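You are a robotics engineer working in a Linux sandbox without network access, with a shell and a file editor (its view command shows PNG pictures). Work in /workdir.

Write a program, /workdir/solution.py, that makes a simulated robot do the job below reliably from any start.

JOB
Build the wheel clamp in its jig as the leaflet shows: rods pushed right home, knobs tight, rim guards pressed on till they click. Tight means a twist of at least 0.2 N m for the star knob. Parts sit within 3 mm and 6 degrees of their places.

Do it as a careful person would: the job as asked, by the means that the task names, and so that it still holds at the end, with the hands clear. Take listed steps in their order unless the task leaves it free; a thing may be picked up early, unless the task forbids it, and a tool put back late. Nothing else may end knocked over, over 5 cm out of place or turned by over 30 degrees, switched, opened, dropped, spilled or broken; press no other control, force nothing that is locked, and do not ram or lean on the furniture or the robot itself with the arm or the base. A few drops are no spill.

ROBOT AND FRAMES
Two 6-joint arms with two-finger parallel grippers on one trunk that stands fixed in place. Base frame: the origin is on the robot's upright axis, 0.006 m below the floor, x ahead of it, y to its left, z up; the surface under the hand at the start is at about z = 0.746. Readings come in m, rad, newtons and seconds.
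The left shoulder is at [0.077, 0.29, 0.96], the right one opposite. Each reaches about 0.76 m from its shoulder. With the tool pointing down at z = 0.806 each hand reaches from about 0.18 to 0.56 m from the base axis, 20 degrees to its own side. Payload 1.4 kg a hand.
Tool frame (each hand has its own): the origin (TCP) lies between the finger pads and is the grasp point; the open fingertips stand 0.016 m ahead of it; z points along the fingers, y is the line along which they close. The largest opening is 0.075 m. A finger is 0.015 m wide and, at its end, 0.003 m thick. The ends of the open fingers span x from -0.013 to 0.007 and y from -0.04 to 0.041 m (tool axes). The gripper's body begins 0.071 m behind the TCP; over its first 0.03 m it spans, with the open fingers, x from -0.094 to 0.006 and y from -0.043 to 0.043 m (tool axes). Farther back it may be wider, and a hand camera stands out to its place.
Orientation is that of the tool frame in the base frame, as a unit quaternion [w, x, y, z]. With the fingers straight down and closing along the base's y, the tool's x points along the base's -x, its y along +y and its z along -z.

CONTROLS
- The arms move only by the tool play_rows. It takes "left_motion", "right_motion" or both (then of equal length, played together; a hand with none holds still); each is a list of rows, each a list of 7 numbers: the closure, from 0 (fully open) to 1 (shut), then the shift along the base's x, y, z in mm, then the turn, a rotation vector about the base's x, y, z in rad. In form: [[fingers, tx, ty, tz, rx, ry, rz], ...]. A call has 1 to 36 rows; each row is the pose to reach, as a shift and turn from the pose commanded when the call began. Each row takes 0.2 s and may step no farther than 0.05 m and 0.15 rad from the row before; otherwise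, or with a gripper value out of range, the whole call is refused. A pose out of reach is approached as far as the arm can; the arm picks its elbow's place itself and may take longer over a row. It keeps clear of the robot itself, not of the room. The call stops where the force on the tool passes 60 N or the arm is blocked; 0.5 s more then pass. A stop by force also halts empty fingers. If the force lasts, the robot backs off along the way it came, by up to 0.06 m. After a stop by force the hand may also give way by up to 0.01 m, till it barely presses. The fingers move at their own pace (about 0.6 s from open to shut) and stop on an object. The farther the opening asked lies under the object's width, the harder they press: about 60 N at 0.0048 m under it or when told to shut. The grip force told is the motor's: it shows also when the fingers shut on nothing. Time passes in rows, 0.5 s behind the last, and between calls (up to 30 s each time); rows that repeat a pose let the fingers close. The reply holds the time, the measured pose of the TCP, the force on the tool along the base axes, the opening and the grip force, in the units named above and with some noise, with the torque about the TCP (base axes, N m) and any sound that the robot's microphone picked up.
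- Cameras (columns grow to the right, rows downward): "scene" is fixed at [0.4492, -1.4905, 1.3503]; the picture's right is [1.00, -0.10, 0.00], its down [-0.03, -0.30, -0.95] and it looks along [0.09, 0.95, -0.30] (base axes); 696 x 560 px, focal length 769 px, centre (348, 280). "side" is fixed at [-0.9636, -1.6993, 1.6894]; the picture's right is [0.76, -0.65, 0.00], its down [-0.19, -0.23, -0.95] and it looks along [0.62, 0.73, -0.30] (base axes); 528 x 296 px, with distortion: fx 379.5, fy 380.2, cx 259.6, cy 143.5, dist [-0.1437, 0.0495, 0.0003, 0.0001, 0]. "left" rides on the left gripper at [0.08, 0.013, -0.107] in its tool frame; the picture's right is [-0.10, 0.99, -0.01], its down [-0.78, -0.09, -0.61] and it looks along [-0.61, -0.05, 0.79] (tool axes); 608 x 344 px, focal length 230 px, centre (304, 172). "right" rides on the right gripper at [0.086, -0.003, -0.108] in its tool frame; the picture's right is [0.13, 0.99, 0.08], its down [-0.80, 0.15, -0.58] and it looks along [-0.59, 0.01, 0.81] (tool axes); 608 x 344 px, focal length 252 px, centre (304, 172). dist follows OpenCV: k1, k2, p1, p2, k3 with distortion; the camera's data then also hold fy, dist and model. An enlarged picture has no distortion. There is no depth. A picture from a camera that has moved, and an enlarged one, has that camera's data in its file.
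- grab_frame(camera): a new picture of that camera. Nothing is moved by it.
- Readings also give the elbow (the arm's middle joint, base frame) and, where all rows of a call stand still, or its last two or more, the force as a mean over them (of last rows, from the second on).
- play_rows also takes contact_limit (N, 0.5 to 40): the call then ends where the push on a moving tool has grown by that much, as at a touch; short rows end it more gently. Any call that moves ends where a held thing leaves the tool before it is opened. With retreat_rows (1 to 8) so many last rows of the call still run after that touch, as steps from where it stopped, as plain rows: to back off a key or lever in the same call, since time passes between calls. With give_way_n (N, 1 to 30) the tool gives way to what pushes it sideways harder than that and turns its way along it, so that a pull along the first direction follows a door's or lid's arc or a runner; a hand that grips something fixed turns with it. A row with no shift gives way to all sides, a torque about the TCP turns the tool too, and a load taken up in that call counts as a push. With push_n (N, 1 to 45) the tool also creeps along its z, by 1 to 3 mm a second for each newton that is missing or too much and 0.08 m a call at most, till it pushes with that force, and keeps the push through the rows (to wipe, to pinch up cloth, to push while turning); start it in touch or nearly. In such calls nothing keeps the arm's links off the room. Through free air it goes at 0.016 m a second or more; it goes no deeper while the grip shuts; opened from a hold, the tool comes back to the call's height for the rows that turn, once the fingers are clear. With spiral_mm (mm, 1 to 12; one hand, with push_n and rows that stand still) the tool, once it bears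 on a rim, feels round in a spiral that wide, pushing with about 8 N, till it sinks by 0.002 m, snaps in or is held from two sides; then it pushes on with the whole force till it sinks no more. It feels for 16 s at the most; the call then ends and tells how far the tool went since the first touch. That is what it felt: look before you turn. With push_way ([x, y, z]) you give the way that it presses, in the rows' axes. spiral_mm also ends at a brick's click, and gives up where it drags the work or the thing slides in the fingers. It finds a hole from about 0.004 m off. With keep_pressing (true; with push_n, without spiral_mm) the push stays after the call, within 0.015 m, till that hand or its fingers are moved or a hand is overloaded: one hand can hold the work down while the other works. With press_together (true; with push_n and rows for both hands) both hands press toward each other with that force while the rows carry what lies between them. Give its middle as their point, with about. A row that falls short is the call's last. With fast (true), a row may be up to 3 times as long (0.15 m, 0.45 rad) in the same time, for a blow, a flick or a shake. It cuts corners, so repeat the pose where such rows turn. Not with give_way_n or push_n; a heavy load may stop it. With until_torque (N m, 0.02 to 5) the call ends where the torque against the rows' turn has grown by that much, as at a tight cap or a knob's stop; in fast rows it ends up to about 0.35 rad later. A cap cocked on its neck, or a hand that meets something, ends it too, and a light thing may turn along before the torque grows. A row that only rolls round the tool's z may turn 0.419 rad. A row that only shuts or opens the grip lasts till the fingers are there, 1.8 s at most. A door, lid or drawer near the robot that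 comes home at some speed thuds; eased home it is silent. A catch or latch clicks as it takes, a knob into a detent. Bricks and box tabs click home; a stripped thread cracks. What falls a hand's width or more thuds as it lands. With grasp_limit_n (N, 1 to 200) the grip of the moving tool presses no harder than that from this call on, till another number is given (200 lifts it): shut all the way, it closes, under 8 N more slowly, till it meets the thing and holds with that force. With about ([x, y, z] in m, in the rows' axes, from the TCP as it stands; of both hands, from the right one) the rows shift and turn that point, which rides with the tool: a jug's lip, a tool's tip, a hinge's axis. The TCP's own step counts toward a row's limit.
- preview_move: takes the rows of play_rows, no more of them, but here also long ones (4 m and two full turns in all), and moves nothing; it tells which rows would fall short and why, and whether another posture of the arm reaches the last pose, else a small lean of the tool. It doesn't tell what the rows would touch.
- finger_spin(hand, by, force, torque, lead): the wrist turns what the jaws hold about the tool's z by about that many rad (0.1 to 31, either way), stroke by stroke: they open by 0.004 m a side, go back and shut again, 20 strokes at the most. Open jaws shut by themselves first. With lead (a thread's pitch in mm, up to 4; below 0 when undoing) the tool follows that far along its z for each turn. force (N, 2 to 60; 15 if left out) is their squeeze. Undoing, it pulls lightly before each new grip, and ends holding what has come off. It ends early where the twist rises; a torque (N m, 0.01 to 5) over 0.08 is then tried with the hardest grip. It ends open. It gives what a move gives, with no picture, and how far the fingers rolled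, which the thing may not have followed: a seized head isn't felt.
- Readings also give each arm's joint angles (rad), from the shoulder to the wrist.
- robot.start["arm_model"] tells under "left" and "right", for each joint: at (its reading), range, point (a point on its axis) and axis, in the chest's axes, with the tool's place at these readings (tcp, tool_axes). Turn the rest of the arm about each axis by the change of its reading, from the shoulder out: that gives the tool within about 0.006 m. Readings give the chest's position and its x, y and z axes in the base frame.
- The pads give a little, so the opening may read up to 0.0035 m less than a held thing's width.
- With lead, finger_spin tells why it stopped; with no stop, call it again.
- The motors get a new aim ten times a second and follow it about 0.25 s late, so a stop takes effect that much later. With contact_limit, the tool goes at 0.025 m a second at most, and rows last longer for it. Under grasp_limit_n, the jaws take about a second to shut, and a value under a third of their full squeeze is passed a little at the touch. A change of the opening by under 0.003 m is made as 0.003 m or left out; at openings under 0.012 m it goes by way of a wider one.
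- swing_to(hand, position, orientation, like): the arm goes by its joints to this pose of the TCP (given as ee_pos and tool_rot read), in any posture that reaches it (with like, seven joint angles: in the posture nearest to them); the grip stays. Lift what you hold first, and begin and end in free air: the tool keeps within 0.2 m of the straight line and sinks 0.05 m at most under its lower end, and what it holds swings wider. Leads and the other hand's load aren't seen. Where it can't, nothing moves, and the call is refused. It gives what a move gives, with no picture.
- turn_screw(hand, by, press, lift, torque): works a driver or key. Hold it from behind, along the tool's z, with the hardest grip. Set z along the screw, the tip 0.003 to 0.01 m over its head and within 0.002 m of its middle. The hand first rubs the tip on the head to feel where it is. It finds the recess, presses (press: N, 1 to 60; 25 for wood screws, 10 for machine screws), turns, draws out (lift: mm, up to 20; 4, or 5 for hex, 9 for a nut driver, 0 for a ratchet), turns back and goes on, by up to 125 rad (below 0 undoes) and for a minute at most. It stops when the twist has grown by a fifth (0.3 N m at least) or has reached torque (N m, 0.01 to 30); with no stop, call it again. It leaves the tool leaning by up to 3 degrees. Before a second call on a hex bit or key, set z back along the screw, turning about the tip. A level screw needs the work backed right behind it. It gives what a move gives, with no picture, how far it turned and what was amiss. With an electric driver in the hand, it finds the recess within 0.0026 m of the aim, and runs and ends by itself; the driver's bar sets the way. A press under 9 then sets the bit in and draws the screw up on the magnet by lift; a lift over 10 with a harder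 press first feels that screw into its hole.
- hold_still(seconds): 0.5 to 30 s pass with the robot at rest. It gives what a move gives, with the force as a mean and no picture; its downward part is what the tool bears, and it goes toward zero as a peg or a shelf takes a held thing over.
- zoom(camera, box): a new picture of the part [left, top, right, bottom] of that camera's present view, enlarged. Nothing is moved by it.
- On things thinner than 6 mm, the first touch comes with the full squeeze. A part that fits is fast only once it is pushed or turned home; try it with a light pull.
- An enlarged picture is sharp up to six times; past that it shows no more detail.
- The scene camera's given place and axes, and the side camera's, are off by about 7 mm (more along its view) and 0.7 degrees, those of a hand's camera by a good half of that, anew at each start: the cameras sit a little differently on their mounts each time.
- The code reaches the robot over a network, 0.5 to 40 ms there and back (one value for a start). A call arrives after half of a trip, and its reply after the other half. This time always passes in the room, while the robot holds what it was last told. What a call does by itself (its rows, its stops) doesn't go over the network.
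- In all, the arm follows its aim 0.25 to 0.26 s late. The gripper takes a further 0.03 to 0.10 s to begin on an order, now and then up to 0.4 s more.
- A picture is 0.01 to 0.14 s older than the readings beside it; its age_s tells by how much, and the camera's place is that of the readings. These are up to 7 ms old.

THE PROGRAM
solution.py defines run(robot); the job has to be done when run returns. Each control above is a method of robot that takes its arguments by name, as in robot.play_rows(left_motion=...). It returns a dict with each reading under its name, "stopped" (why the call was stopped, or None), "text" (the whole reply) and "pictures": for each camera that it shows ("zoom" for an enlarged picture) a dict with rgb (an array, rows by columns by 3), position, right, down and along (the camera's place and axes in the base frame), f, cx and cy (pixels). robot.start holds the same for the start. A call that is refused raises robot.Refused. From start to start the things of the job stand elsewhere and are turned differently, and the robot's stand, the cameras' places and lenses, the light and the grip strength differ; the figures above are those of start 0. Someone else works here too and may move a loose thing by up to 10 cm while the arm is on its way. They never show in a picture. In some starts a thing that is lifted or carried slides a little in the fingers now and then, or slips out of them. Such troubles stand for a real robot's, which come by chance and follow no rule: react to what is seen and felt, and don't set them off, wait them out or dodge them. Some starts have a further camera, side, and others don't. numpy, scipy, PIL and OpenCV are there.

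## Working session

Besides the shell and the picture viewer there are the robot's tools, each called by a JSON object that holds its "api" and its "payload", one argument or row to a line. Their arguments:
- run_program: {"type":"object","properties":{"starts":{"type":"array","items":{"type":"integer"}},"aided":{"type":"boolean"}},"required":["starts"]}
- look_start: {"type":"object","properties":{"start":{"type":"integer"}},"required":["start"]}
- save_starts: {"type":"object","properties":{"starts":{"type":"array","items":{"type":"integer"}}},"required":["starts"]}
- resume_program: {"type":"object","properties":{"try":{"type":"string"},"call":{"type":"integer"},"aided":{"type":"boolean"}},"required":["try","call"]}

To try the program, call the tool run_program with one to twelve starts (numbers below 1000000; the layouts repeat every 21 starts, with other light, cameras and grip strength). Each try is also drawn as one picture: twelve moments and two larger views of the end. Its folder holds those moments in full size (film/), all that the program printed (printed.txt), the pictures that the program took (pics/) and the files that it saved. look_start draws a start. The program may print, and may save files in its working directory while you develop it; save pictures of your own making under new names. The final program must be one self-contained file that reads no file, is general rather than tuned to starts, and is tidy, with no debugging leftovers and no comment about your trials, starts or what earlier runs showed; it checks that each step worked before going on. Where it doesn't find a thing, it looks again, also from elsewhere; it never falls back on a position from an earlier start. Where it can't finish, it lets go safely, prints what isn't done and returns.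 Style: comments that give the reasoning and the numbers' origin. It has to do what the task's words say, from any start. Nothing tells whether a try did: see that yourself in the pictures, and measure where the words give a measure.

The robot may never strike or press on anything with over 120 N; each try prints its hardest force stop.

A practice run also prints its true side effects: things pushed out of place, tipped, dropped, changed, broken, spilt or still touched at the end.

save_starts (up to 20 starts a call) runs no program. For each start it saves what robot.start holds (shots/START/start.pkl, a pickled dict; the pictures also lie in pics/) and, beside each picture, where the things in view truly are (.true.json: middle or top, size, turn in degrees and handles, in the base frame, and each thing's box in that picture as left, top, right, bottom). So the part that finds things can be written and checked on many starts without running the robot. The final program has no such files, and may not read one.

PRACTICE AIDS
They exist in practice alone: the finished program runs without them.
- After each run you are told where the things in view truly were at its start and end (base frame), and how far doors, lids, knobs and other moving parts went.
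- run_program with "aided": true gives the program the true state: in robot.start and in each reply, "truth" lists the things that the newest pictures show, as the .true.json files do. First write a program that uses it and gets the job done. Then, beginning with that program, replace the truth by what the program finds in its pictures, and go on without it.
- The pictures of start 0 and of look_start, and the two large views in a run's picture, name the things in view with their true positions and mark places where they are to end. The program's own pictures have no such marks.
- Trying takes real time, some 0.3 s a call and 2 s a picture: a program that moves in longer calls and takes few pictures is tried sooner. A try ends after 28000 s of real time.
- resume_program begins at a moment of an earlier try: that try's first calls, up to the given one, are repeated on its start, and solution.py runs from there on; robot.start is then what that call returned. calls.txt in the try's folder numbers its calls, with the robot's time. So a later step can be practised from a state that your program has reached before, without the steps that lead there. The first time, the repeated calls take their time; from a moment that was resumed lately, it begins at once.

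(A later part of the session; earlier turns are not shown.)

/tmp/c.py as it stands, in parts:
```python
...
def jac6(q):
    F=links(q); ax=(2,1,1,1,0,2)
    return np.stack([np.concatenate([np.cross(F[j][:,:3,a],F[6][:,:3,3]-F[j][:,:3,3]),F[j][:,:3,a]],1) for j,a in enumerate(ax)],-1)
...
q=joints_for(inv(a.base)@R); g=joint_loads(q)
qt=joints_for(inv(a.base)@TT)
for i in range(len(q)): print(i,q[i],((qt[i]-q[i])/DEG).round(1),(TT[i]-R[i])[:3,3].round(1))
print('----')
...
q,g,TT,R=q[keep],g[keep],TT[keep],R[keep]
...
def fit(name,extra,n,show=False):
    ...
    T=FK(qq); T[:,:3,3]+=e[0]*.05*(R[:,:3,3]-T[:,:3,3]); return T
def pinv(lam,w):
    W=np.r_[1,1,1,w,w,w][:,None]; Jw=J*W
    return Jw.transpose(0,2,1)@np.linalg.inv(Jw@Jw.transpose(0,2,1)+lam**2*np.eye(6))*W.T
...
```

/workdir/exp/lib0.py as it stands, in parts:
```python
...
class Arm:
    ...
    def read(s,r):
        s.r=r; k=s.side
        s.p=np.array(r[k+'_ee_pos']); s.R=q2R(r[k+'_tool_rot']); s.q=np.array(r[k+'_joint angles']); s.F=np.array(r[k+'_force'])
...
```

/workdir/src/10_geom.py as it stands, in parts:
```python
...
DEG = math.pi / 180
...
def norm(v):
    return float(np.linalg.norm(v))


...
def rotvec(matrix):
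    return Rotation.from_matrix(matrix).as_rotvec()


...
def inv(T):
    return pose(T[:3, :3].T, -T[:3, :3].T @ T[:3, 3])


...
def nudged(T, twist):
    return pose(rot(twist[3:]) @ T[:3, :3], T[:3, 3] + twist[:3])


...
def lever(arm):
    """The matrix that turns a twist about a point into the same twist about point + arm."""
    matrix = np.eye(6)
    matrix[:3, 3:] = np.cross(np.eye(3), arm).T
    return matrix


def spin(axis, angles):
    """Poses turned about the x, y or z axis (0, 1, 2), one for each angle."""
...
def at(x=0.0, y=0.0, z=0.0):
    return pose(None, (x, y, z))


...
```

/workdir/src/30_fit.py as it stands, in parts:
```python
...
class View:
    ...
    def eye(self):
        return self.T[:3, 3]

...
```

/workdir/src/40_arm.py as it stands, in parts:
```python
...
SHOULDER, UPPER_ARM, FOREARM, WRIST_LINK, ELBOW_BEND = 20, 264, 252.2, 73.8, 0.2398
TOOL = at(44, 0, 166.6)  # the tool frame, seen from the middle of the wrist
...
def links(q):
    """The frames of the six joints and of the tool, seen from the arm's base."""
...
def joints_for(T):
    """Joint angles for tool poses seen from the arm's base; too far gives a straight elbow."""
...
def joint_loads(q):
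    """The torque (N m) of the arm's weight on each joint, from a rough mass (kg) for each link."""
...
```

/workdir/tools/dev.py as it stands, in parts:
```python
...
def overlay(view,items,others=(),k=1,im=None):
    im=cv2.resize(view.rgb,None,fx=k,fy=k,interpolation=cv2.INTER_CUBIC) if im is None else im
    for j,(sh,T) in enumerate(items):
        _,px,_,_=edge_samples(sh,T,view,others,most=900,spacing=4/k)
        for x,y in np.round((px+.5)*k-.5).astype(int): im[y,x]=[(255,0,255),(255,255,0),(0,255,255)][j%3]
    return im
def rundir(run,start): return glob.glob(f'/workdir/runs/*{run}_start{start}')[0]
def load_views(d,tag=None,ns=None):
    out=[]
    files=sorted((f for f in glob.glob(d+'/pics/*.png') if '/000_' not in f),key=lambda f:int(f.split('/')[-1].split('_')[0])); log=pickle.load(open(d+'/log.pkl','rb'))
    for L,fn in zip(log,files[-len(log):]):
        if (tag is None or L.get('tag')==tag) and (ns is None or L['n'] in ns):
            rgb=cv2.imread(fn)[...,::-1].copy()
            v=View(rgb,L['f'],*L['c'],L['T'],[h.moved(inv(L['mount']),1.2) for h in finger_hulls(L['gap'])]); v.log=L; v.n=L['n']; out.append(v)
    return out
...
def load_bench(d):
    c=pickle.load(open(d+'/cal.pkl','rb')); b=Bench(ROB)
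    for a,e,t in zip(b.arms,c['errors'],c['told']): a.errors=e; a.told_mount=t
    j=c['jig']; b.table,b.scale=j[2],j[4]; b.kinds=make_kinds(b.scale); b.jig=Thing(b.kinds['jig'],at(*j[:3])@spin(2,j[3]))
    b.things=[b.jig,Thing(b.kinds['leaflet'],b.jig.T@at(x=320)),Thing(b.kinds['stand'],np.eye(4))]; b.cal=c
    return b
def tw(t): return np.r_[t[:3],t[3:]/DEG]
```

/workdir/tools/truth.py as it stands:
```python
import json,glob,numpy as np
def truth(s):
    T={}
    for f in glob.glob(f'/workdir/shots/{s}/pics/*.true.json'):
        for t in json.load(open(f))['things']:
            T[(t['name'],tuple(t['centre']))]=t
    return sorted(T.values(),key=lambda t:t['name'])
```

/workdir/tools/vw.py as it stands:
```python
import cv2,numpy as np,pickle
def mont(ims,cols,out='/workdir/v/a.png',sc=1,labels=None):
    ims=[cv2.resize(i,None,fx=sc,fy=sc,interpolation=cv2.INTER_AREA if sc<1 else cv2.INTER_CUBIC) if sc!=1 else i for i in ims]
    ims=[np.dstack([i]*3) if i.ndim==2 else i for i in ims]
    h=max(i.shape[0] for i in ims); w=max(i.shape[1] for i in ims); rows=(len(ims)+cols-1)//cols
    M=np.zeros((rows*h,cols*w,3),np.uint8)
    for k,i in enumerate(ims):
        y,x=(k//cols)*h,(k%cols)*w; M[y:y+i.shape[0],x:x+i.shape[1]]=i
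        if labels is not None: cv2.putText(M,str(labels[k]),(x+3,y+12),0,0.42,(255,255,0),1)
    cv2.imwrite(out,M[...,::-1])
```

```bash
cd /workdir && python3 - <<'EOF'
s=open('/tmp/c.py').read().split('def pinv')[0]
open('/tmp/c0.py','w').write(s.replace("for i in range(len(q)): print(i,q[i]","if 0: print(i,q[i]"))
EOF
cat > /tmp/c1.py <<'EOF'
exec(open('/tmp/c0.py').read())
def gen(qq,e,tr=1,ro=1):
    e=e.reshape(7,6); N=[nudged(np.eye(4),np.r_[x[:3]*.2*tr,x[3:]*.1*DEG*ro]) for x in e]
    k=qq.T
    steps = (N[0]@spin(2, k[0]), at(x=SHOULDER) @N[1]@ spin(1, k[1]),
             at(z=UPPER_ARM) @N[2]@ spin(1, k[2] - ELBOW_BEND), at(z=FOREARM) @N[3]@ spin(1, k[3] + ELBOW_BEND),
             at(z=WRIST_LINK) @N[4]@ spin(0, k[4]), N[5]@spin(2, k[5]), TOOL@N[6])
    T=a.base
    for s in steps: T=T@s
    return T
fit('general',gen,42,True)
EOF
python3 /tmp/c1.py; for r in 011 012; do grep -a -E "off|jig|res" runs/${r}_start6/printed.txt | cut -c1-220; done
```

```text
----
general cost 111.4 rms [1.98 1.56 1.28 0.09 0.14 0.13] 
   off [ 0.93 -3.22  6.68 -7.64  0.17  0.87] sag [ 0.02  0.   -0.36  0.17] jig [ 8.11 -2.46  0.3   0.06 -0.11] extra [  -1.57    0.49   -0.04    4.46   -0.88    1.33  173.91  -11.84   -0.06    2.4    -4.26    6.08   -4.99  -12.23   27.48   -1.09    7.44   -9.39    7.46  -12.38 -105.29
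    7.64   -8.05    4.59   16.63  -12.95   16.88    0.24  -20.89    2.59   17.35   15.11  -21.29    0.2     1.91    1.22    0.07   -4.06  -21.2     0.08   -0.66    2.78]
[-0.24  0.54  1.5   0.84 -0.   -0.01] [-1.6 -1.4  1.3  0.1 -0.2 -0. ]
[-0.25  0.69  1.26  0.93 -0.   -0.01] [-2.1 -1.3  0.9  0.1 -0.1 -0.1]
[-0.24  0.78  1.1   0.99 -0.   -0.01] [-1.2 -1.1  0.7  0.1 -0.  -0.1]
[-0.24  0.84  1.    1.03 -0.   -0.01] [-0.6 -0.8  0.4  0.   0.  -0.1]
[-0.25  0.89  0.9   1.08 -0.   -0.01] [ 0.4 -0.4  0.1  0.   0.1 -0. ]
[-0.24  0.95  0.8   1.13 -0.01 -0.01] [ 0.9 -0.3 -0.2 -0.   0.2 -0.1]
[-0.24  1.    0.71  1.17 -0.   -0.01] [ 1.6  0.3 -0.1 -0.   0.2 -0. ]
[-0.24  1.06  0.6   1.22 -0.   -0.01] [ 1.6  0.6 -0.3 -0.1  0.1 -0. ]
[-0.24  1.14  0.43  1.3  -0.01 -0.01] [ 1.6  1.1 -0.5 -0.2  0.1 -0.1]
[-0.24  1.06  0.6   1.23 -0.   -0.01] [ 2.1  1.7 -1.7 -0.1  0.3  0.1]
[-0.24  0.95  0.8   1.13 -0.   -0.  ] [ 1.6  2.7 -1.3  0.   0.3  0.2]
[-0.24  0.84  1.    1.04 -0.   -0.  ] [ 0.2  1.6 -0.7  0.1  0.2  0.2]
[-0.24  0.7   1.24  0.94  0.    0.  ] [-1.8  1.   0.1  0.1 -0.   0.2]
[-0.21  0.69  1.5   0.35 -0.   -0.  ] [-2.9 -1.  -1.   0.2  0.  -0.2]
[-0.21  0.82  1.26  0.45 -0.   -0.  ] [-1.  -1.3  0.1  0.1 -0.  -0.2]
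[-0.21  0.9   1.1   0.51 -0.   -0.01] [-0.9 -1.   0.2  0.1 -0.1 -0.2]
[-0.21  0.96  1.    0.56 -0.   -0.01] [-0.7 -1.1  0.3  0.1 -0.2 -0. ]
[-0.21  1.01  0.91  0.61 -0.01 -0.01] [-0.7 -0.7  0.2  0.1 -0.2 -0. ]
[-0.21  1.06  0.81  0.65 -0.01 -0.01] [-0.4 -0.7  0.3  0.  -0.2 -0. ]
[-0.21  1.12  0.71  0.7  -0.01 -0.01] [-0.2 -0.6  0.5 -0.  -0.1 -0. ]
[-0.21  1.17  0.61  0.75 -0.01 -0.01] [ 0.6 -0.5  0.8 -0.  -0.1 -0. ]
[-0.21  1.24  0.46  0.82 -0.01 -0.01] [ 0.2 -0.1  1.8 -0.  -0.2 -0. ]
[-0.21  1.17  0.61  0.76 -0.   -0.01] [ 0.6  0.3 -1.  -0.   0.1 -0. ]
[-0.21  1.07  0.8   0.66 -0.   -0.01] [ 0.   2.2 -0.8  0.1  0.   0.2]
[-0.21  0.97  1.    0.57 -0.   -0.01] [ 0.1  2.3 -1.2  0.1 -0.   0.2]
[-0.21  0.83  1.25  0.46 -0.   -0.  ] [-1.   1.6 -1.1  0.1  0.1  0.1]
[-0.01  0.55  1.5   0.72 -0.03  1.12] [-0.7  0.8  0.5 -0.  -0.1 -0.2]
[-0.    0.69  1.26  0.81 -0.03  1.13] [-1.  -0.2  0.7 -0.1 -0.2 -0.1]
[ 0.    0.78  1.1   0.87 -0.03  1.13] [-0.1 -0.9  0.3 -0.  -0.1 -0.1]
[ 0.    0.84  1.    0.91 -0.03  1.14] [ 0.6 -1.  -0.1 -0.1  0.  -0.1]
[ 0.    0.84  1.    0.92 -0.03  1.14] [ 0.9  1.7 -1.  -0.1  0.2  0.2]
[-0.    0.7   1.25  0.82 -0.03  1.14] [-1.   2.3 -0.1 -0.1  0.   0. ]
[-0.42  0.71  1.01  1.05 -0.15 -0.38] [-4.4  0.2  6.1 -0.2  0.   0. ]
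[-0.72  0.74  1.14  1.09 -0.66 -1.87] [-6.4  1.9  2.2 -0.1 -0.2 -0.1]
[-0.47  0.18  2.22  0.06 -0.27 -1.56] [ 4.4 -0.1 -0.8 -0.1 -0.   0. ]
[ 0.1   0.47  1.72  0.52  0.67 -0.52] [ 0.3  0.3  1.4  0.1 -0.1  0. ]
[-0.34  0.98  0.83  0.96 -0.03 -0.12] [ 0.9  1.9 -0.  -0.2  0.1  0.2]
[-0.8   0.62  1.52  0.71 -0.76  0.23] [ 0.1 -1.3 -1.4  0.1 -0.2  0.1]
[-0.54  0.18  2.24  0.04 -0.29  0.98] [ 4.7 -2.9 -0.1 -0.   0.2  0. ]
[0.15 0.96 0.81 1.35 0.81 1.37] [ 0.8 -5.2 -0.3  0.1 -0.  -0. ]
[-0.06  0.21  2.18  0.12  0.45  1.69] [ 3.4  2.3  0.1 -0.1  0.1  0.4]
[45 86s] jig [614.57 114.35 736.27] 0.9430866272608912 scale 1.0160
[45 86s] right off [-0.39 -0.09  0.16  0.35 -1.66  2.57] sag [0.03 0.04 0.31 0.48] base [ 5.38  0.45 -2.5 ] cam [-1.39  0.45  4.19  0.16  0.12 -0.2 ] 0.77
   res 9 [0.77 1.11 0.62 0.11 0.34 0.15]
[45 86s] left off [ -0.15   1.2    3.12 -10.47  -0.07   1.42] sag [-0.01  0.04  0.17  0.61] base [-18.77   6.76  19.32] cam [ 1.67 -0.92 -5.77  0.5  -0.28 -0.01] 0.73
   res 9 [3.36 2.37 1.59 0.18 0.33 0.22]
    b.travel(a,tools[np.argmin(np.abs(tools[:,0,1]))]); v=a.look(apply(b.jig.T,[[230,-200,0],[230,200,0],[400,200,260],[400,-200,260]])); v.log['tag']='leaflet'
[67 111s] jig [615.4  114.53 736.15] 0.8853631109386425 scale 1.0149
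[67 111s] right off [-0.51 -0.25  0.3   0.46 -1.68  2.55] sag [0.03 0.03 0.21 0.35] base [ 6.25  1.98 -3.63] cam [-1.42  0.43  4.17  0.14  0.11 -0.23] 0.80
   res 9 [0.66 1.13 0.56 0.09 0.24 0.16]
[67 111s] left off [-0.18  0.55  1.93 -8.94 -0.01  1.52] sag [0.02 0.03 0.43 0.86] base [-19.02   6.14  11.83] cam [ 1.75 -0.91 -5.77  0.47 -0.18 -0.05] 0.75
   res 9 [3.77 2.61 1.44 0.14 0.16 0.29]
```

```bash
cd /workdir && grep -a "^\[.*left q" runs/012_start6/printed.txt | cut -c1-200; grep -a "right q" runs/012_start16/printed.txt | head -5| cut -c1-200
```

```text
[4 7s] left q [ 0.44 -0.12  2.    0.99 -0.   -0.  ] ik-q [ 0.01 -0.05  0.02] lag [-0.86  0.52  0.19] creep [-0.1  0.   0. ]
[39 64s] left q [-0.42  0.71  1.02  1.04 -0.15 -0.39] ik-q [-0.11  0.12 -0.12] lag [-1.05  0.25  0.7 ] creep [0. 0. 0.]
[43 70s] left q [-0.72  0.74  1.14  1.09 -0.66 -1.88] ik-q [ 0.11 -0.16  0.17] lag [ 0.01 -0.97  0.98] creep [0. 0. 0.]
[46 75s] left q [-0.46  0.17  2.22  0.05 -0.26 -1.55] ik-q [-0.01  0.   -0.09] lag [-0.18  0.68 -1.2 ] creep [0. 0. 0.]
[49 80s] left q [ 0.1   0.47  1.72  0.52  0.68 -0.51] ik-q [-0.08 -0.03  0.08] lag [0.4  0.87 0.92] creep [0.1 0.  0. ]
[52 84s] left q [-0.34  0.98  0.82  0.97 -0.04 -0.11] ik-q [-0.08  0.13  0.  ] lag [ 0.38 -0.93  1.02] creep [0. 0. 0.]
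[55 88s] left q [-0.8   0.61  1.52  0.71 -0.76  0.23] ik-q [-0.01 -0.11  0.06] lag [ 0.66 -0.64 -1.71] creep [0. 0. 0.]
[58 92s] left q [-0.53  0.18  2.24  0.03 -0.28  0.98] ik-q [ 0.06 -0.01  0.05] lag [-1.62  0.82 -1.05] creep [0. 0. 0.]
[61 98s] left q [0.15 0.97 0.78 1.38 0.82 1.38] ik-q [ 0.06 -0.1   0.09] lag [-0.22  0.47  0.84] creep [0. 0. 0.]
[64 103s] left q [-0.06  0.21  2.19  0.12  0.44  1.7 ] ik-q [0.01 0.02 0.07] lag [-0.74 -0.29 -0.97] creep [0. 0. 0.]
[67 111s] left q [ 0.44 -0.13  1.97  1.15  0.   -0.03] ik-q [-0.04 -0.06 -0.01] lag [ 0.47 -0.15 -0.29] creep [-0.1  0.1 -0.1]
[101 153s] left q [ 0.96  0.31  1.76  1.18  0.   -0.03] ik-q [-0.    0.01 -0.06] lag [ 0.25 -1.08  0.14] creep [0. 0. 0.]
[104 156s] left q [ 0.35  0.31  1.76  1.18  0.   -0.03] ik-q [ 0.04 -0.1   0.09] lag [-0.24 -0.24 -0.18] creep [0. 0. 0.]
[107 160s] left q [-0.35  0.31  1.76  1.18  0.   -0.03] ik-q [-0.06 -0.02  0.03] lag [-0.71  0.54  0.21] creep [0. 0. 0.]
[110 163s] left q [-0.96  0.31  1.76  1.18  0.   -0.03] ik-q [ 0.06 -0.04  0.11] lag [0.31 0.93 0.25] creep [0. 0. 0.]
[113 166s] left q [-0.73  0.64  1.24  1.19  0.   -0.03] ik-q [ 0.01 -0.07  0.05] lag [-2.02  0.43  0.97] creep [0. 0. 0.]
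[116 170s] left q [-0.17  0.64  1.24  1.19  0.   -0.03] ik-q [ 0.06 -0.21  0.19] lag [-0.88  0.23 -0.1 ] creep [0. 0. 0.]
[119 173s] left q [ 0.39  0.64  1.24  1.19  0.   -0.03] ik-q [ 0.12 -0.1   0.14] lag [-0.95 -0.69 -0.81] creep [0. 0. 0.]
[122 176s] left q [ 0.35  0.88  0.88  0.95  0.   -0.03] ik-q [ 0.05 -0.24  0.14] lag [-2.43  0.27 -0.05] creep [0. 0. 0.]
[125 180s] left q [-0.07  0.88  0.89  0.95  0.   -0.03] ik-q [0.  0.  0.1] lag [-0.32  0.44 -1.75] creep [0. 0. 0.]
[128 183s] left q [-0.49  0.88  0.89  0.95  0.   -0.03] ik-q [-0.07  0.15 -0.06] lag [0.37 0.87 1.64] creep [0. 0. 0.]
[131 189s] left q [ 0.44 -0.13  1.97  1.15  0.   -0.03] ik-q [-0.    0.02 -0.04] lag [1.37 1.05 0.81] creep [0. 0. 0.]
[2 4s] right q [-0.44 -0.12  2.    0.99  0.    0.  ] ik-q [ 0.08 -0.07 -0.05] lag [-1.06 -0.02  0.89] creep [0. 0. 0.]
[5 10s] right q [0.83 0.98 0.51 1.37 0.28 0.79] ik-q [ 0.12 -0.34  0.28] lag [-0.27  1.42  1.39] creep [-1.5 -1.1 -4.3]
[9 18s] right q [ 0.13  0.93  0.87  1.41 -0.69 -1.71] ik-q [ 0.02 -0.18  0.21] lag [ 0.42 -0.83  0.22] creep [0. 0. 0.]
[12 24s] right q [ 0.37 -0.23  2.74 -0.17 -0.27 -1.44] ik-q [-0.05 -0.07 -0.01] lag [-1.1  -0.37 -0.91] creep [0.2 0.  0. ]
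[15 28s] right q [ 0.92  0.12  2.14  0.42  0.44 -0.62] ik-q [-0.06  0.04  0.01] lag [-1.1   0.73 -1.59] creep [0. 0. 0.]
```

```bash
cd /workdir && cat > /tmp/e.py <<'EOF'
import sys; sys.path.insert(0,'/workdir/tools')
from dev import *
b=load_bench(rundir('012',6)); a=b.arms[1]; d=rundir('013',6)
out=pickle.load(open(d+'/out.pkl','rb')); V=load_views(d)
ims=[]
for k in (0,8,13,21):
    v=V[k]; v.T=out[k][1]@a.mount; ims.append(overlay(v,[(b.jig.shape,b.jig.T)])); print(v.f,v.centre)
mont(ims,2)
EOF
rm -f v/a.png; python3 /tmp/e.py; cat shots/6/pics/000_left.json; echo; cat runs/013_start6/pics/$(ls runs/013_start6/pics | grep json | tail -1)
```

```text
521.3 [375.9 210.2]
354.0 [391.5 272.3]
335.0 [427.5 257.6]
223.2 [303.5 171.5]
{"position": [0.2093, 0.1666, 1.1206], "right": [0.1146, 0.9929, 0.0329], "down": [0.8249, -0.1135, 0.5538], "along": [0.5536, -0.0362, -0.832], "f": 223.2, "cx": 304.0, "cy": 172.0, "age_s": 0.031}
{"position": [0.5035, 0.4212, 0.9891], "right": [0.8695, 0.3143, 0.3809], "down": [0.0354, -0.809, 0.5866], "along": [0.4925, -0.4966, -0.7146], "f": 433.1, "cx": 419.2, "cy": 52.8, "age_s": 0.049}
```

View /workdir/v/a.png

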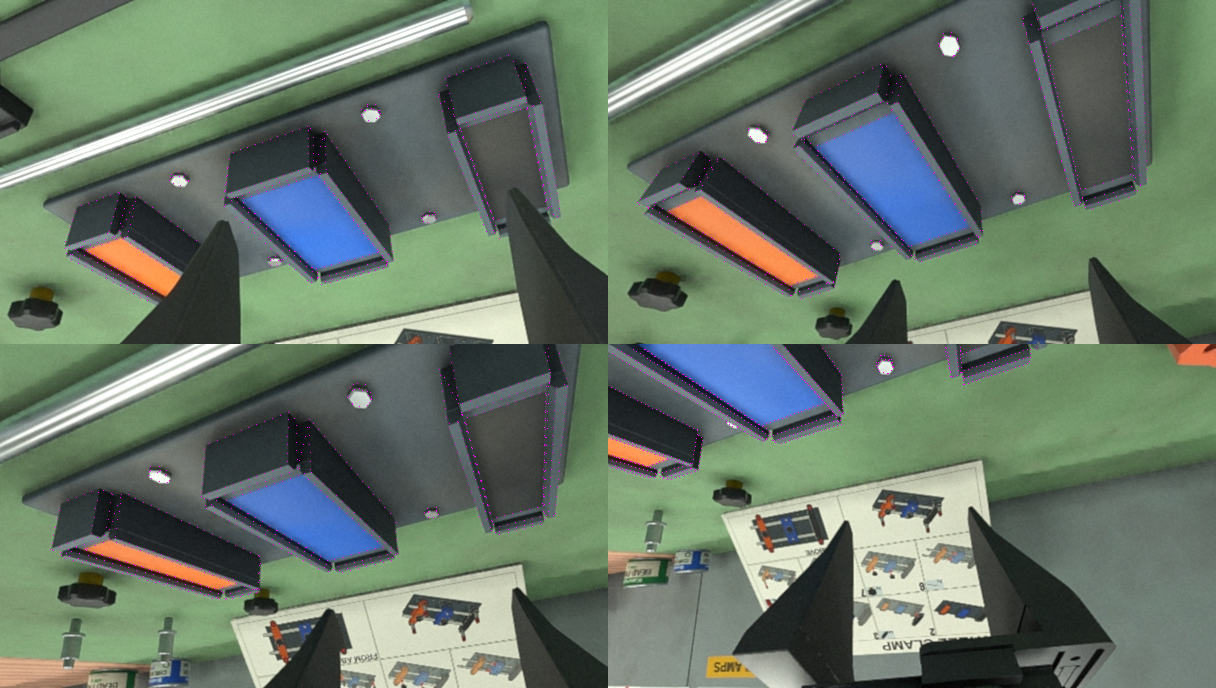

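```bash
cd /workdir && cat > /tmp/c2.py <<'EOF'
exec(open('/tmp/c0.py').read())
def H4(order,where,lam=1):
    def f(qq,e):
        Jq=jac6(qq if where else q)*np.r_[1,1,1,1000,1000,1000][:,None]
        Pi=Jq.transpose(0,2,1)@np.linalg.inv(Jq@Jq.transpose(0,2,1)+lam**2*np.eye(6))
        d=Pi[:,:,:3]@(e[:3]+[-25,5,5]); n=np.linalg.norm(d,order,axis=1,keepdims=True)
        return FK(qq+d*np.minimum(1,(6+e[3]*.2)*DEG/n))
    return f
for order in (2,np.inf):
    for lam in (1,30): fit(f'H4 {order} {lam}',H4(order,0,lam),4,show=(order==2 and lam==1))
EOF
python3 /tmp/c2.py
```

```text
----
H4 2 1 cost 75.8 rms [0.7  1.18 0.69 0.1  0.16 0.24] 
   off [ 0.66  0.33  0.38 -7.02 -0.18  1.53] sag [-0.01 -0.01 -0.26  0.05] jig [-0.95 -2.31  0.91  0.6   0.44] extra [-2.22 -9.48  3.9  21.49]
[-0.24  0.54  1.5   0.84 -0.   -0.01] [ 0.  -1.   0.9  0.2 -0.2 -0.3]
[-0.25  0.69  1.26  0.93 -0.   -0.01] [-0.1 -0.8  0.8  0.2 -0.1 -0.2]
[-0.24  0.78  1.1   0.99 -0.   -0.01] [ 0.1 -0.8  0.8  0.1 -0.  -0.1]
[-0.24  0.84  1.    1.03 -0.   -0.01] [ 0.2 -0.7  0.6  0.1  0.  -0. ]
[-0.25  0.89  0.9   1.08 -0.   -0.01] [ 0.7 -0.4  0.4  0.1  0.1  0.1]
[-0.24  0.95  0.8   1.13 -0.01 -0.01] [ 0.8 -0.4  0.2  0.   0.2  0.1]
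[-0.24  1.    0.71  1.17 -0.   -0.01] [ 1.  -0.1  0.3 -0.   0.3  0.2]
[-0.24  1.06  0.6   1.22 -0.   -0.01] [ 0.5  0.   0.2 -0.1  0.2  0.2]
[-0.24  1.14  0.43  1.3  -0.01 -0.01] [-0.2  0.1  0.  -0.1  0.2  0.3]
[-0.24  1.06  0.6   1.23 -0.   -0.01] [ 0.9  1.1 -0.9 -0.   0.3  0.4]
[-0.24  0.95  0.8   1.13 -0.   -0.  ] [ 1.4  2.5 -0.6  0.   0.3  0.4]
[-0.24  0.84  1.    1.04 -0.   -0.  ] [ 0.9  1.7 -0.2  0.1  0.2  0.2]
[-0.24  0.7   1.24  0.94  0.    0.  ] [-0.   1.4  0.3  0.1 -0.   0.1]
[-0.21  0.69  1.5   0.35 -0.   -0.  ] [-0.7 -1.5  0.2  0.1  0.  -0.5]
[-0.21  0.82  1.26  0.45 -0.   -0.  ] [ 0.4 -1.5  0.7  0.  -0.  -0.4]
[-0.21  0.9   1.1   0.51 -0.   -0.01] [ 0.  -1.1  0.5 -0.  -0.1 -0.2]
[-0.21  0.96  1.    0.56 -0.   -0.01] [-0.2 -1.   0.3 -0.  -0.2 -0.1]
[-0.21  1.01  0.91  0.61 -0.01 -0.01] [-0.5 -0.6  0.  -0.  -0.2 -0. ]
[-0.21  1.06  0.81  0.65 -0.01 -0.01] [-0.5 -0.5 -0.1 -0.  -0.2  0.1]
[-0.21  1.12  0.71  0.7  -0.01 -0.01] [-0.7 -0.3 -0.1 -0.1 -0.1  0.1]
[-0.21  1.17  0.61  0.75 -0.01 -0.01] [-0.2 -0.2 -0.1 -0.1 -0.1  0.2]
[-0.21  1.24  0.46  0.82 -0.01 -0.01] [-1.   0.1  0.6 -0.  -0.1  0.3]
[-0.21  1.17  0.61  0.76 -0.   -0.01] [-0.3  0.6 -1.6 -0.1  0.1  0.2]
[-0.21  1.07  0.8   0.66 -0.   -0.01] [-0.2  2.5 -0.9 -0.   0.   0.3]
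[-0.21  0.97  1.    0.57 -0.   -0.01] [ 0.5  2.4 -0.8 -0.   0.   0.2]
[-0.21  0.83  1.25  0.46 -0.   -0.  ] [ 0.3  1.5 -0.1  0.   0.1 -0. ]
[-0.01  0.55  1.5   0.72 -0.03  1.12] [ 0.7 -0.8  0.1 -0.  -0.2 -0.5]
[-0.    0.69  1.26  0.81 -0.03  1.13] [-0.6 -1.1  0.6 -0.1 -0.3 -0.3]
[ 0.    0.78  1.1   0.87 -0.03  1.13] [-0.5 -1.2  0.4 -0.1 -0.2 -0.2]
[ 0.    0.84  1.    0.91 -0.03  1.14] [-0.3 -1.   0.1 -0.1 -0.  -0.1]
[ 0.    0.84  1.    0.92 -0.03  1.14] [-0.1  1.8 -0.5 -0.2  0.1  0.1]
[-0.    0.7   1.25  0.82 -0.03  1.14] [-0.8  1.5  0.2 -0.2 -0.  -0.1]
[-0.42  0.71  1.01  1.05 -0.15 -0.38] [ 0.5 -0.2  0.5  0.1 -0.   0. ]
[-0.72  0.74  1.14  1.09 -0.66 -1.87] [-0.1  0.6 -0.7  0.1 -0.2  0. ]
[-0.47  0.18  2.22  0.06 -0.27 -1.56] [-1.  -0.6 -1.2  0.2 -0.2 -0.4]
[ 0.1   0.47  1.72  0.52  0.67 -0.52] [ 0.8  0.3  0.7  0.2 -0.1 -0.4]
[-0.34  0.98  0.83  0.96 -0.03 -0.12] [ 1.6  1.8 -0.3 -0.1  0.1  0.3]
[-0.8   0.62  1.52  0.71 -0.76  0.23] [-0.4  0.5 -2.1  0.  -0.1 -0.1]
[-0.54  0.18  2.24  0.04 -0.29  0.98] [-1.1 -0.8 -1.   0.2  0.  -0.5]
[0.15 0.96 0.81 1.35 0.81 1.37] [-1.7  0.7  0.2 -0.   0.   0. ]
[-0.06  0.21  2.18  0.12  0.45  1.69] [ 0.4  2.  -1.2  0.1  0.1 -0.2]
H4 2 30 cost 90.4 rms [0.76 1.35 1.01 0.11 0.15 0.25] 
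   off [ 0.95  0.88  0.23 -7.4  -0.16  1.62] sag [-0.01 -0.01 -0.26 -0.05] jig [-1.6  -2.21  0.31  0.79  0.91] extra [ -7.23 -10.77   7.06  27.59]
H4 inf 1 cost 75.6 rms [0.7  1.18 0.69 0.1  0.16 0.25] 
   off [ 0.64  0.4   0.38 -7.08 -0.17  1.53] sag [-0.01 -0.01 -0.25  0.05] jig [-0.28 -2.41  0.31  0.58  0.48] extra [-1.58 -9.25  3.61  9.97]
H4 inf 30 cost 90.5 rms [0.78 1.36 1.   0.1  0.15 0.25] 
   off [ 0.88  0.92  0.2  -7.42 -0.15  1.62] sag [-0.01 -0.01 -0.26 -0.04] jig [-0.6  -2.35 -0.67  0.72  0.93] extra [ -6.04 -10.03   6.1   13.74]
```

```bash
cd /workdir && cat > /tmp/c3.py <<'EOF'
exec(open('/tmp/c0.py').read())
Ji=np.linalg.inv(J)
def cap(d,e,order): return d*np.minimum(1,(6+e*.2)*DEG/np.linalg.norm(d,order,axis=1,keepdims=True))
B0=np.array([-25,5,5])
for order in (2,np.inf):
    fit('rot base',lambda qq,e:FK(qq+cap(Ji@np.r_[e[:3]+B0,e[4:]*.1*DEG],e[3],order)),7)
    fit('rot about base',lambda qq,e:FK(qq+cap(np.einsum('nij,nj->ni',Ji,np.c_[e[:3]+B0+np.cross(e[4:]*.1*DEG,R[:,:3,3]-[500,200,850]),np.tile(e[4:]*.1*DEG,(len(q),1))]),e[3],order)),7)
    fit('3 joints',lambda qq,e:FK(qq+cap((Ji[:,:,:3]@(e[:3]+B0))*[1,1,1,0,0,0],e[3],order)),4)
    fit('4 joints',lambda qq,e:FK(qq+cap((Ji[:,:,:3]@(e[:3]+B0))*[1,1,1,1,0,0],e[3],order)),4)
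    fit('all capped',lambda qq,e:FK(q+cap(qq-q+Ji[:,:,:3]@(e[:3]+B0),e[3],order)),4)
EOF
python3 /tmp/c3.py
```

```text
----
rot base cost 56.2 rms [0.64 1.18 0.62 0.06 0.14 0.14] 
   off [ 0.8   0.87  0.2  -6.81 -0.03  1.31] sag [-0.03 -0.01 -0.22  0.41] jig [-2.   -1.16  0.04  0.46  0.43] extra [-3.08 -8.88  4.7  26.92  2.   -4.99 -6.94]
rot about base cost 52.0 rms [0.57 1.19 0.61 0.06 0.14 0.13] 
   off [ 0.94  0.67  0.57 -7.15 -0.04  1.41] sag [-0.03 -0.   -0.24  0.27] jig [-1.51 -0.48 -0.27  0.43  0.22] extra [-0.99 -9.59  4.41 22.9   1.12 -4.1  -7.77]
3 joints cost 186.0 rms [2.6  1.86 2.06 0.1  0.22 0.28] 
   off [  1.23  -1.57   6.19 -11.94   0.03   1.75] sag [ 0.04 -0.01 -0.67  0.09] jig [  6.41   6.06 -17.08   0.61  -0.54] extra [  5.75 -13.08  -7.27 -20.66]
4 joints cost 126.4 rms [1.38 1.57 0.71 0.2  0.27 0.37] 
   off [ 1.11 -1.27  4.21 -9.48 -0.14  1.41] sag [ 0.01 -0.   -0.43  0.31] jig [ 2.78  3.66 -2.63  0.66 -0.14] extra [10.82 -8.28  6.01 -6.82]
all capped cost 136.5 rms [1.54 1.75 1.25 0.13 0.27 0.18] 
   off [  4.52  -5.18   7.13 -11.02  -0.04   1.64] sag [ 0.22 -0.01 -0.98  0.42] jig [ 22.97  40.97 -12.2    4.07  -0.42] extra [31.24 -3.07 -7.53 28.47]
rot base cost 55.6 rms [0.63 1.18 0.62 0.06 0.14 0.14] 
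   off [ 0.81  0.94  0.21 -6.86 -0.04  1.32] sag [-0.04 -0.01 -0.22  0.42] jig [-1.1  -1.03 -0.55  0.47  0.47] extra [-2.4  -8.77  4.47 13.68  1.86 -5.05 -7.02]
rot about base cost 50.5 rms [0.52 1.18 0.6  0.06 0.14 0.13] 
   off [ 0.91  0.71  0.58 -7.16 -0.04  1.42] sag [-0.03 -0.   -0.24  0.28] jig [-0.77 -0.69 -0.47  0.41  0.25] extra [-0.24 -9.53  4.38 10.16  1.07 -4.15 -7.75]
3 joints cost 181.5 rms [3.1  2.   1.91 0.13 0.24 0.21] 
   off [  1.58  -1.11   6.88 -12.18   0.09   1.86] sag [-0.01 -0.02 -0.64  0.19] jig [  6.04   9.24 -16.85   0.76  -0.86] extra [ 19.87  -8.19  -3.43 -22.89]
4 joints cost 120.7 rms [1.31 1.43 0.64 0.2  0.27 0.39] 
   off [ 0.88 -1.06  3.43 -8.98 -0.17  1.36] sag [ 0.01 -0.   -0.37  0.24] jig [ 2.36  1.39 -2.23  0.48 -0.07] extra [10.08 -7.96  4.17 -9.24]
all capped cost 214.4 rms [3.02 2.68 1.88 0.09 0.23 0.25] 
   off [ -3.78  -2.31   6.97 -11.72   0.35   1.79] sag [ 0.08 -0.01 -0.63  0.6 ] jig [ -1.54 -20.63  -4.39  -4.33  -0.7 ] extra [30.46 15.67  8.7  37.08]
```

```bash
cd /workdir && cat > /tmp/f.py <<'EOF'
import sys; sys.path.insert(0,'/workdir/tools')
from dev import *
D=[rundir('011',s) for s in (1,2,3,4,8,11,13,18)]+[rundir('012',s) for s in (6,16)]
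def jac6(q):
    F=links(q); ax=(2,1,1,1,0,2)
    return np.stack([np.concatenate([np.cross(F[j][:,:3,a],F[6][:,:3,3]-F[j][:,:3,3]),F[j][:,:3,a]],1) for j,a in enumerate(ax)],-1)
B=[load_bench(d) for d in D]
def run(cap=8,order=np.inf,rs=.5,frame='base',lev=1,prox=.7,show=False,sagm=(0,.03,.025,.35,.3,0),total=False):
  tot=[]
  for b,d in zip(B,D):
    pre=[]
    for a,S in zip(b.arms,b.cal['sight']):
        r,seen,W=map(np.array,zip(*S)); q=joints_for(inv(a.base)@r); g=joint_loads(q); Ji=np.linalg.inv(jac6(q))
        L=np.array([lever(lev*(t[:3,3]-a.base[:3,3]-[400,0,-100])) for t in r])
        if frame=='tool': L=np.array([np.kron(np.eye(2),t[:3,:3]) for t in r])
        if frame=='q1': L=np.array([np.kron(np.eye(2),t[:3,:3]) for t in spin(2,q[:,0])])
        pre.append((a,q,g,seen,W,Ji@L,a.mount))
    sp=np.r_[np.array([prox]*3+[4,4,4])*DEG,np.array([0,.02,.02,.2,.4,0])*DEG,[15]*3,[rs*DEG]*3,[.3]*3,[.3*DEG]*3]
    def pred(x):
        out=[]; jig=nudged(b.jig.T,np.r_[x[48:51]*10,0,0,x[51]*.02])
        for (a,q,g,seen,W,N,mount),e in zip(pre,x[:48].reshape(2,24)*sp):
            c=N@e[12:18]; c=c*np.minimum(1,cap*DEG/(1e-9+np.linalg.norm(c,order,axis=1,keepdims=True)))
            T=a.base@links(q+c+e[:6]+(e[6:12]+np.array(sagm)*DEG)*g)[6]@nudged(np.eye(4),e[18:24])@mount
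            ex=np.linalg.inv(T)@jig
            out.append(np.hstack([ex[:,:3,3]-(b.scale+x[52]*.02)*seen[:,:3,3],rotvec(ex[:,:3,:3]@seen[:,:3,:3].transpose(0,2,1))]))
        return out
    o=least_squares(lambda x: np.concatenate([x]+[np.einsum('nij,nj->ni',p[4],m).ravel() for p,m in zip(pre,pred(x))]),np.zeros(53),max_nfev=10,method='trf',x_scale=30)
    ev=2*o.cost+np.linalg.slogdet(o.jac.T@o.jac)[1]; tot.append(ev)
    if show:
        for e,m in zip(o.x[:48].reshape(2,24)*sp,pred(o.x)): print(d[-8:],'%.4f'%(b.scale+o.x[52]*.02),'z %.1f'%(b.table+o.x[50]*10),'off',(e[:6]/DEG).round(1),'tw',tw(e[12:18]).round(1),'sag',e[7:11]/DEG,'rms %.2f'%np.sqrt((m[:,:3]**2).mean()))
  print(cap,order,rs,frame,lev,prox,np.round(tot).astype(int),int(sum(tot)))
if __name__=='__main__':
  run(cap=100,rs=.1); run(rs=.1); run(); run(lev=0); run(frame='tool'); run(frame='q1')
  for c in (2,3,4,6): run(cap=c)
EOF
python3 /tmp/f.py
```

```text
100 inf 0.1 base 1 0.7 [228 226 392 371 350 289 212 238 617 267] 3189
8 inf 0.1 base 1 0.7 [228 226 352 354 354 326 212 241 621 269] 3182
8 inf 0.5 base 1 0.7 [223 226 361 332 334 303 213 236 621 249] 3099
8 inf 0.5 base 0 0.7 [223 227 367 338 349 307 217 241 599 271] 3138
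8 inf 0.5 tool 1 0.7 [273 260 488 455 413 424 270 276 542 335] 3737
8 inf 0.5 q1 1 0.7 [249 238 403 424 383 343 242 250 559 294] 3385
2 inf 0.5 base 1 0.7 [243 238 359 332 340 294 227 245 408 268] 2954
3 inf 0.5 base 1 0.7 [230 231 331 329 335 310 222 238 303 259] 2788
4 inf 0.5 base 1 0.7 [224 230 329 329 334 311 220 236 270 254] 2737
6 inf 0.5 base 1 0.7 [223 229 367 330 331 304 213 240 256 251] 2746
```

```bash
cd /workdir && cat > /tmp/g.py <<'EOF'
import sys; sys.path.insert(0,'/tmp')
from f import *
run(cap=5,show=True)
from truth import truth
for s in (1,2,3,4,8,11,13,18,6,16):
    t=[x for x in truth(s) if x['name']=='end bracket'][0]; print(s,round(1000*(t['centre'][2]-t['size'][2]/2),1),t['size'],end='; ')
EOF
python3 /tmp/g.py
```

```text
1_start1 1.0738 z 731.4 off [ 0.3 -0.1  0.2 -2.2  3.7 -2.2] tw [-6.9 11.4 -0.3  0.1 -0.3  0.2] sag [-0.    0.    0.04 -0.01] rms 0.49
1_start1 1.0738 z 731.4 off [-0.2  0.2  0.5 -1.7 -0.3 -4.7] tw [ 3.2  5.6  3.   0.2 -0.7 -0.2] sag [-0.01  0.    0.01 -0.2 ] rms 0.61
1_start2 0.9998 z 743.6 off [-0.3 -0.2  0.8  1.6 -0.8 -4.1] tw [-0.   7.2  3.8  0.1 -0.5 -0.1] sag [-0.    0.   -0.16  0.05] rms 0.61
1_start2 0.9998 z 743.6 off [-0.2  0.1 -0.3  3.1 -1.2  1.2] tw [ 3.   3.9  1.5  0.1 -0.3 -0.1] sag [-0.01 -0.    0.1   0.22] rms 0.57
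1_start3 1.0426 z 749.8 off [-0.3  0.3  0.3  2.7  0.7 -2.2] tw [ 6.8  3.3  4.6  0.4 -1.  -0.4] sag [ 0.01 -0.01 -0.2   0.48] rms 1.15
1_start3 1.0426 z 749.8 off [-0.3  0.3  0.6 -1.4  0.5 -2.5] tw [-0.9  3.   8.3 -0.  -0.4 -0.2] sag [-0.01  0.   -0.06  0.43] rms 0.71
1_start4 1.0449 z 749.1 off [ 0.8 -0.2  0.4 -1.1  2.2 -2.3] tw [-4.8  5.3  4.  -0.  -0.4  0.4] sag [-0.   -0.   -0.04  0.08] rms 0.62
1_start4 1.0449 z 749.1 off [ 0.7  0.2  0.7  2.3 -3.2 -0.9] tw [  6.4 -11.3   6.7  -0.3  -0.9  -0.8] sag [ 0.01  0.    0.03 -0.01] rms 0.66
1_start8 1.0311 z 737.8 off [-0.1  0.3  0.5  3.6  2.5 -0.4] tw [ 8.6  7.6  2.3  0.4 -0.4 -0.1] sag [ 0.    0.   -0.02  0.51] rms 0.87
1_start8 1.0311 z 737.8 off [-0.4  0.3  0.4 -1.8 -0.2  1. ] tw [-6.8  1.8  7.   0.  -0.7 -0.4] sag [ 0.01 -0.    0.23 -0.05] rms 0.53
_start11 1.0223 z 741.9 off [ 0.   0.1 -1.2  3.8  1.7  2.4] tw [-0.3 -3.5 -2.9  0.4  0.1  0.1] sag [ 0.01 -0.01  0.14  0.03] rms 1.00
_start11 1.0223 z 741.9 off [-0.1  1.   0.4  2.1  2.  -9.1] tw [ 5.1  8.3  9.1  0.1 -0.9 -0.1] sag [-0.01 -0.01 -0.11  0.2 ] rms 0.74
_start13 1.0011 z 732.3 off [ 0.6 -0.   0.4 -3.6  1.2  3.6] tw [-4.5 -1.7 -0.4 -0.3 -0.5  0. ] sag [ 0.01  0.    0.01 -0.03] rms 0.49
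_start13 1.0011 z 732.3 off [ 0.1 -0.1  0.1  0.9 -0.6  2.6] tw [11.6 -1.2 -6.2 -0.  -0.1  0. ] sag [ 0.   -0.    0.21 -0.07] rms 0.40
_start18 1.0317 z 736.5 off [ 0.1 -0.4  0.3  1.6  2.7  0.8] tw [6.3 5.8 1.9 0.3 0.1 0.6] sag [-0.01  0.    0.04  0.21] rms 0.64
_start18 1.0317 z 736.5 off [ 0.4  0.2 -0.1 -1.5  1.9  0.1] tw [-5.8  3.6  8.1  0.1 -0.5  0.1] sag [ 0.01 -0.01  0.26 -0.04] rms 0.72
2_start6 1.0191 z 741.6 off [-0.5  0.2  0.1  0.4 -1.8  2.8] tw [ 4.5 -8.9  5.6 -0.2 -0.3 -0.2] sag [-0.01 -0.   -0.09  0.09] rms 0.71
2_start6 1.0191 z 741.6 off [ 0.1 -0.2  0.4 -6.7 -0.   1.2] tw [-20.6  -5.2  10.7   0.3   0.   -0.7] sag [-0.   -0.   -0.13  0.19] rms 0.69
_start16 0.9988 z 725.8 off [ 0.4 -0.   0.5 -1.3  3.  -1.7] tw [-5.4  5.4  0.4  0.1 -0.4  0.2] sag [-0.01 -0.    0.04  0.01] rms 0.58
_start16 0.9988 z 725.8 off [-0.   0.6 -0.1  1.2 -0.7  1.7] tw [ 6.1 -3.4  2.7  0.2 -0.8 -0.3] sag [ 0.   -0.    0.07  0.01] rms 0.66
5 inf 0.5 base 1 0.7 [227 230 323 329 334 314 217 241 258 252] 2724
1 737.0 [0.039, 0.19, 0.032]; 2 742.0 [0.036, 0.177, 0.03]; 3 749.5 [0.038, 0.185, 0.031]; 4 749.5 [0.038, 0.185, 0.031]; 8 738.5 [0.038, 0.183, 0.031]; 11 742.0 [0.037, 0.181, 0.03]; 13 741.0 [0.036, 0.177, 0.03]; 18 734.5 [0.037, 0.182, 0.031]; 6 741.0 [0.037, 0.18, 0.03]; 16 730.0 [0.036, 0.177, 0.03]; 
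```

```bash
cd /workdir && python3 - <<'EOF'
s=open('/tmp/f.py').read().split("if __name__")[0]
s=s.replace("np.zeros(53),max_nfev=10","X0.get(d,np.zeros(53)),max_nfev=15").replace("tot.append(ev)","tot.append(ev); X0[d]=o.x").replace("B=[load","X0={}\nB=[load")
s+="""
for c in (3,4,5,6,7,8,9): run(cap=c)
X0.clear()
for c in (5,7,8.6,10,11.5): run(cap=c,order=2)
"""
open('/tmp/f2.py','w').write(s)
EOF
python3 /tmp/f2.py
```

```text
3 inf 0.5 base 1 0.7 [230 231 331 329 335 312 222 236 306 256] 2787
4 inf 0.5 base 1 0.7 [223 230 324 329 334 296 211 236 274 254] 2710
5 inf 0.5 base 1 0.7 [223 230 322 329 334 284 207 236 259 252] 2675
6 inf 0.5 base 1 0.7 [223 229 321 326 331 275 207 236 256 251] 2656
7 inf 0.5 base 1 0.7 [223 229 320 327 332 270 207 236 255 250] 2650
8 inf 0.5 base 1 0.7 [223 226 319 328 334 266 207 236 255 249] 2644
9 inf 0.5 base 1 0.7 [223 226 318 329 335 262 207 237 256 246] 2639
5 2 0.5 base 1 0.7 [233 230 329 329 336 313 216 236 303 253] 2778
7 2 0.5 base 1 0.7 [223 229 322 330 332 304 207 236 263 251] 2697
8.6 2 0.5 base 1 0.7 [223 229 320 327 333 302 207 236 256 250] 2685
10 2 0.5 base 1 0.7 [223 226 319 329 334 300 207 236 255 249] 2679
11.5 2 0.5 base 1 0.7 [223 226 318 330 336 297 207 237 256 248] 2678
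```

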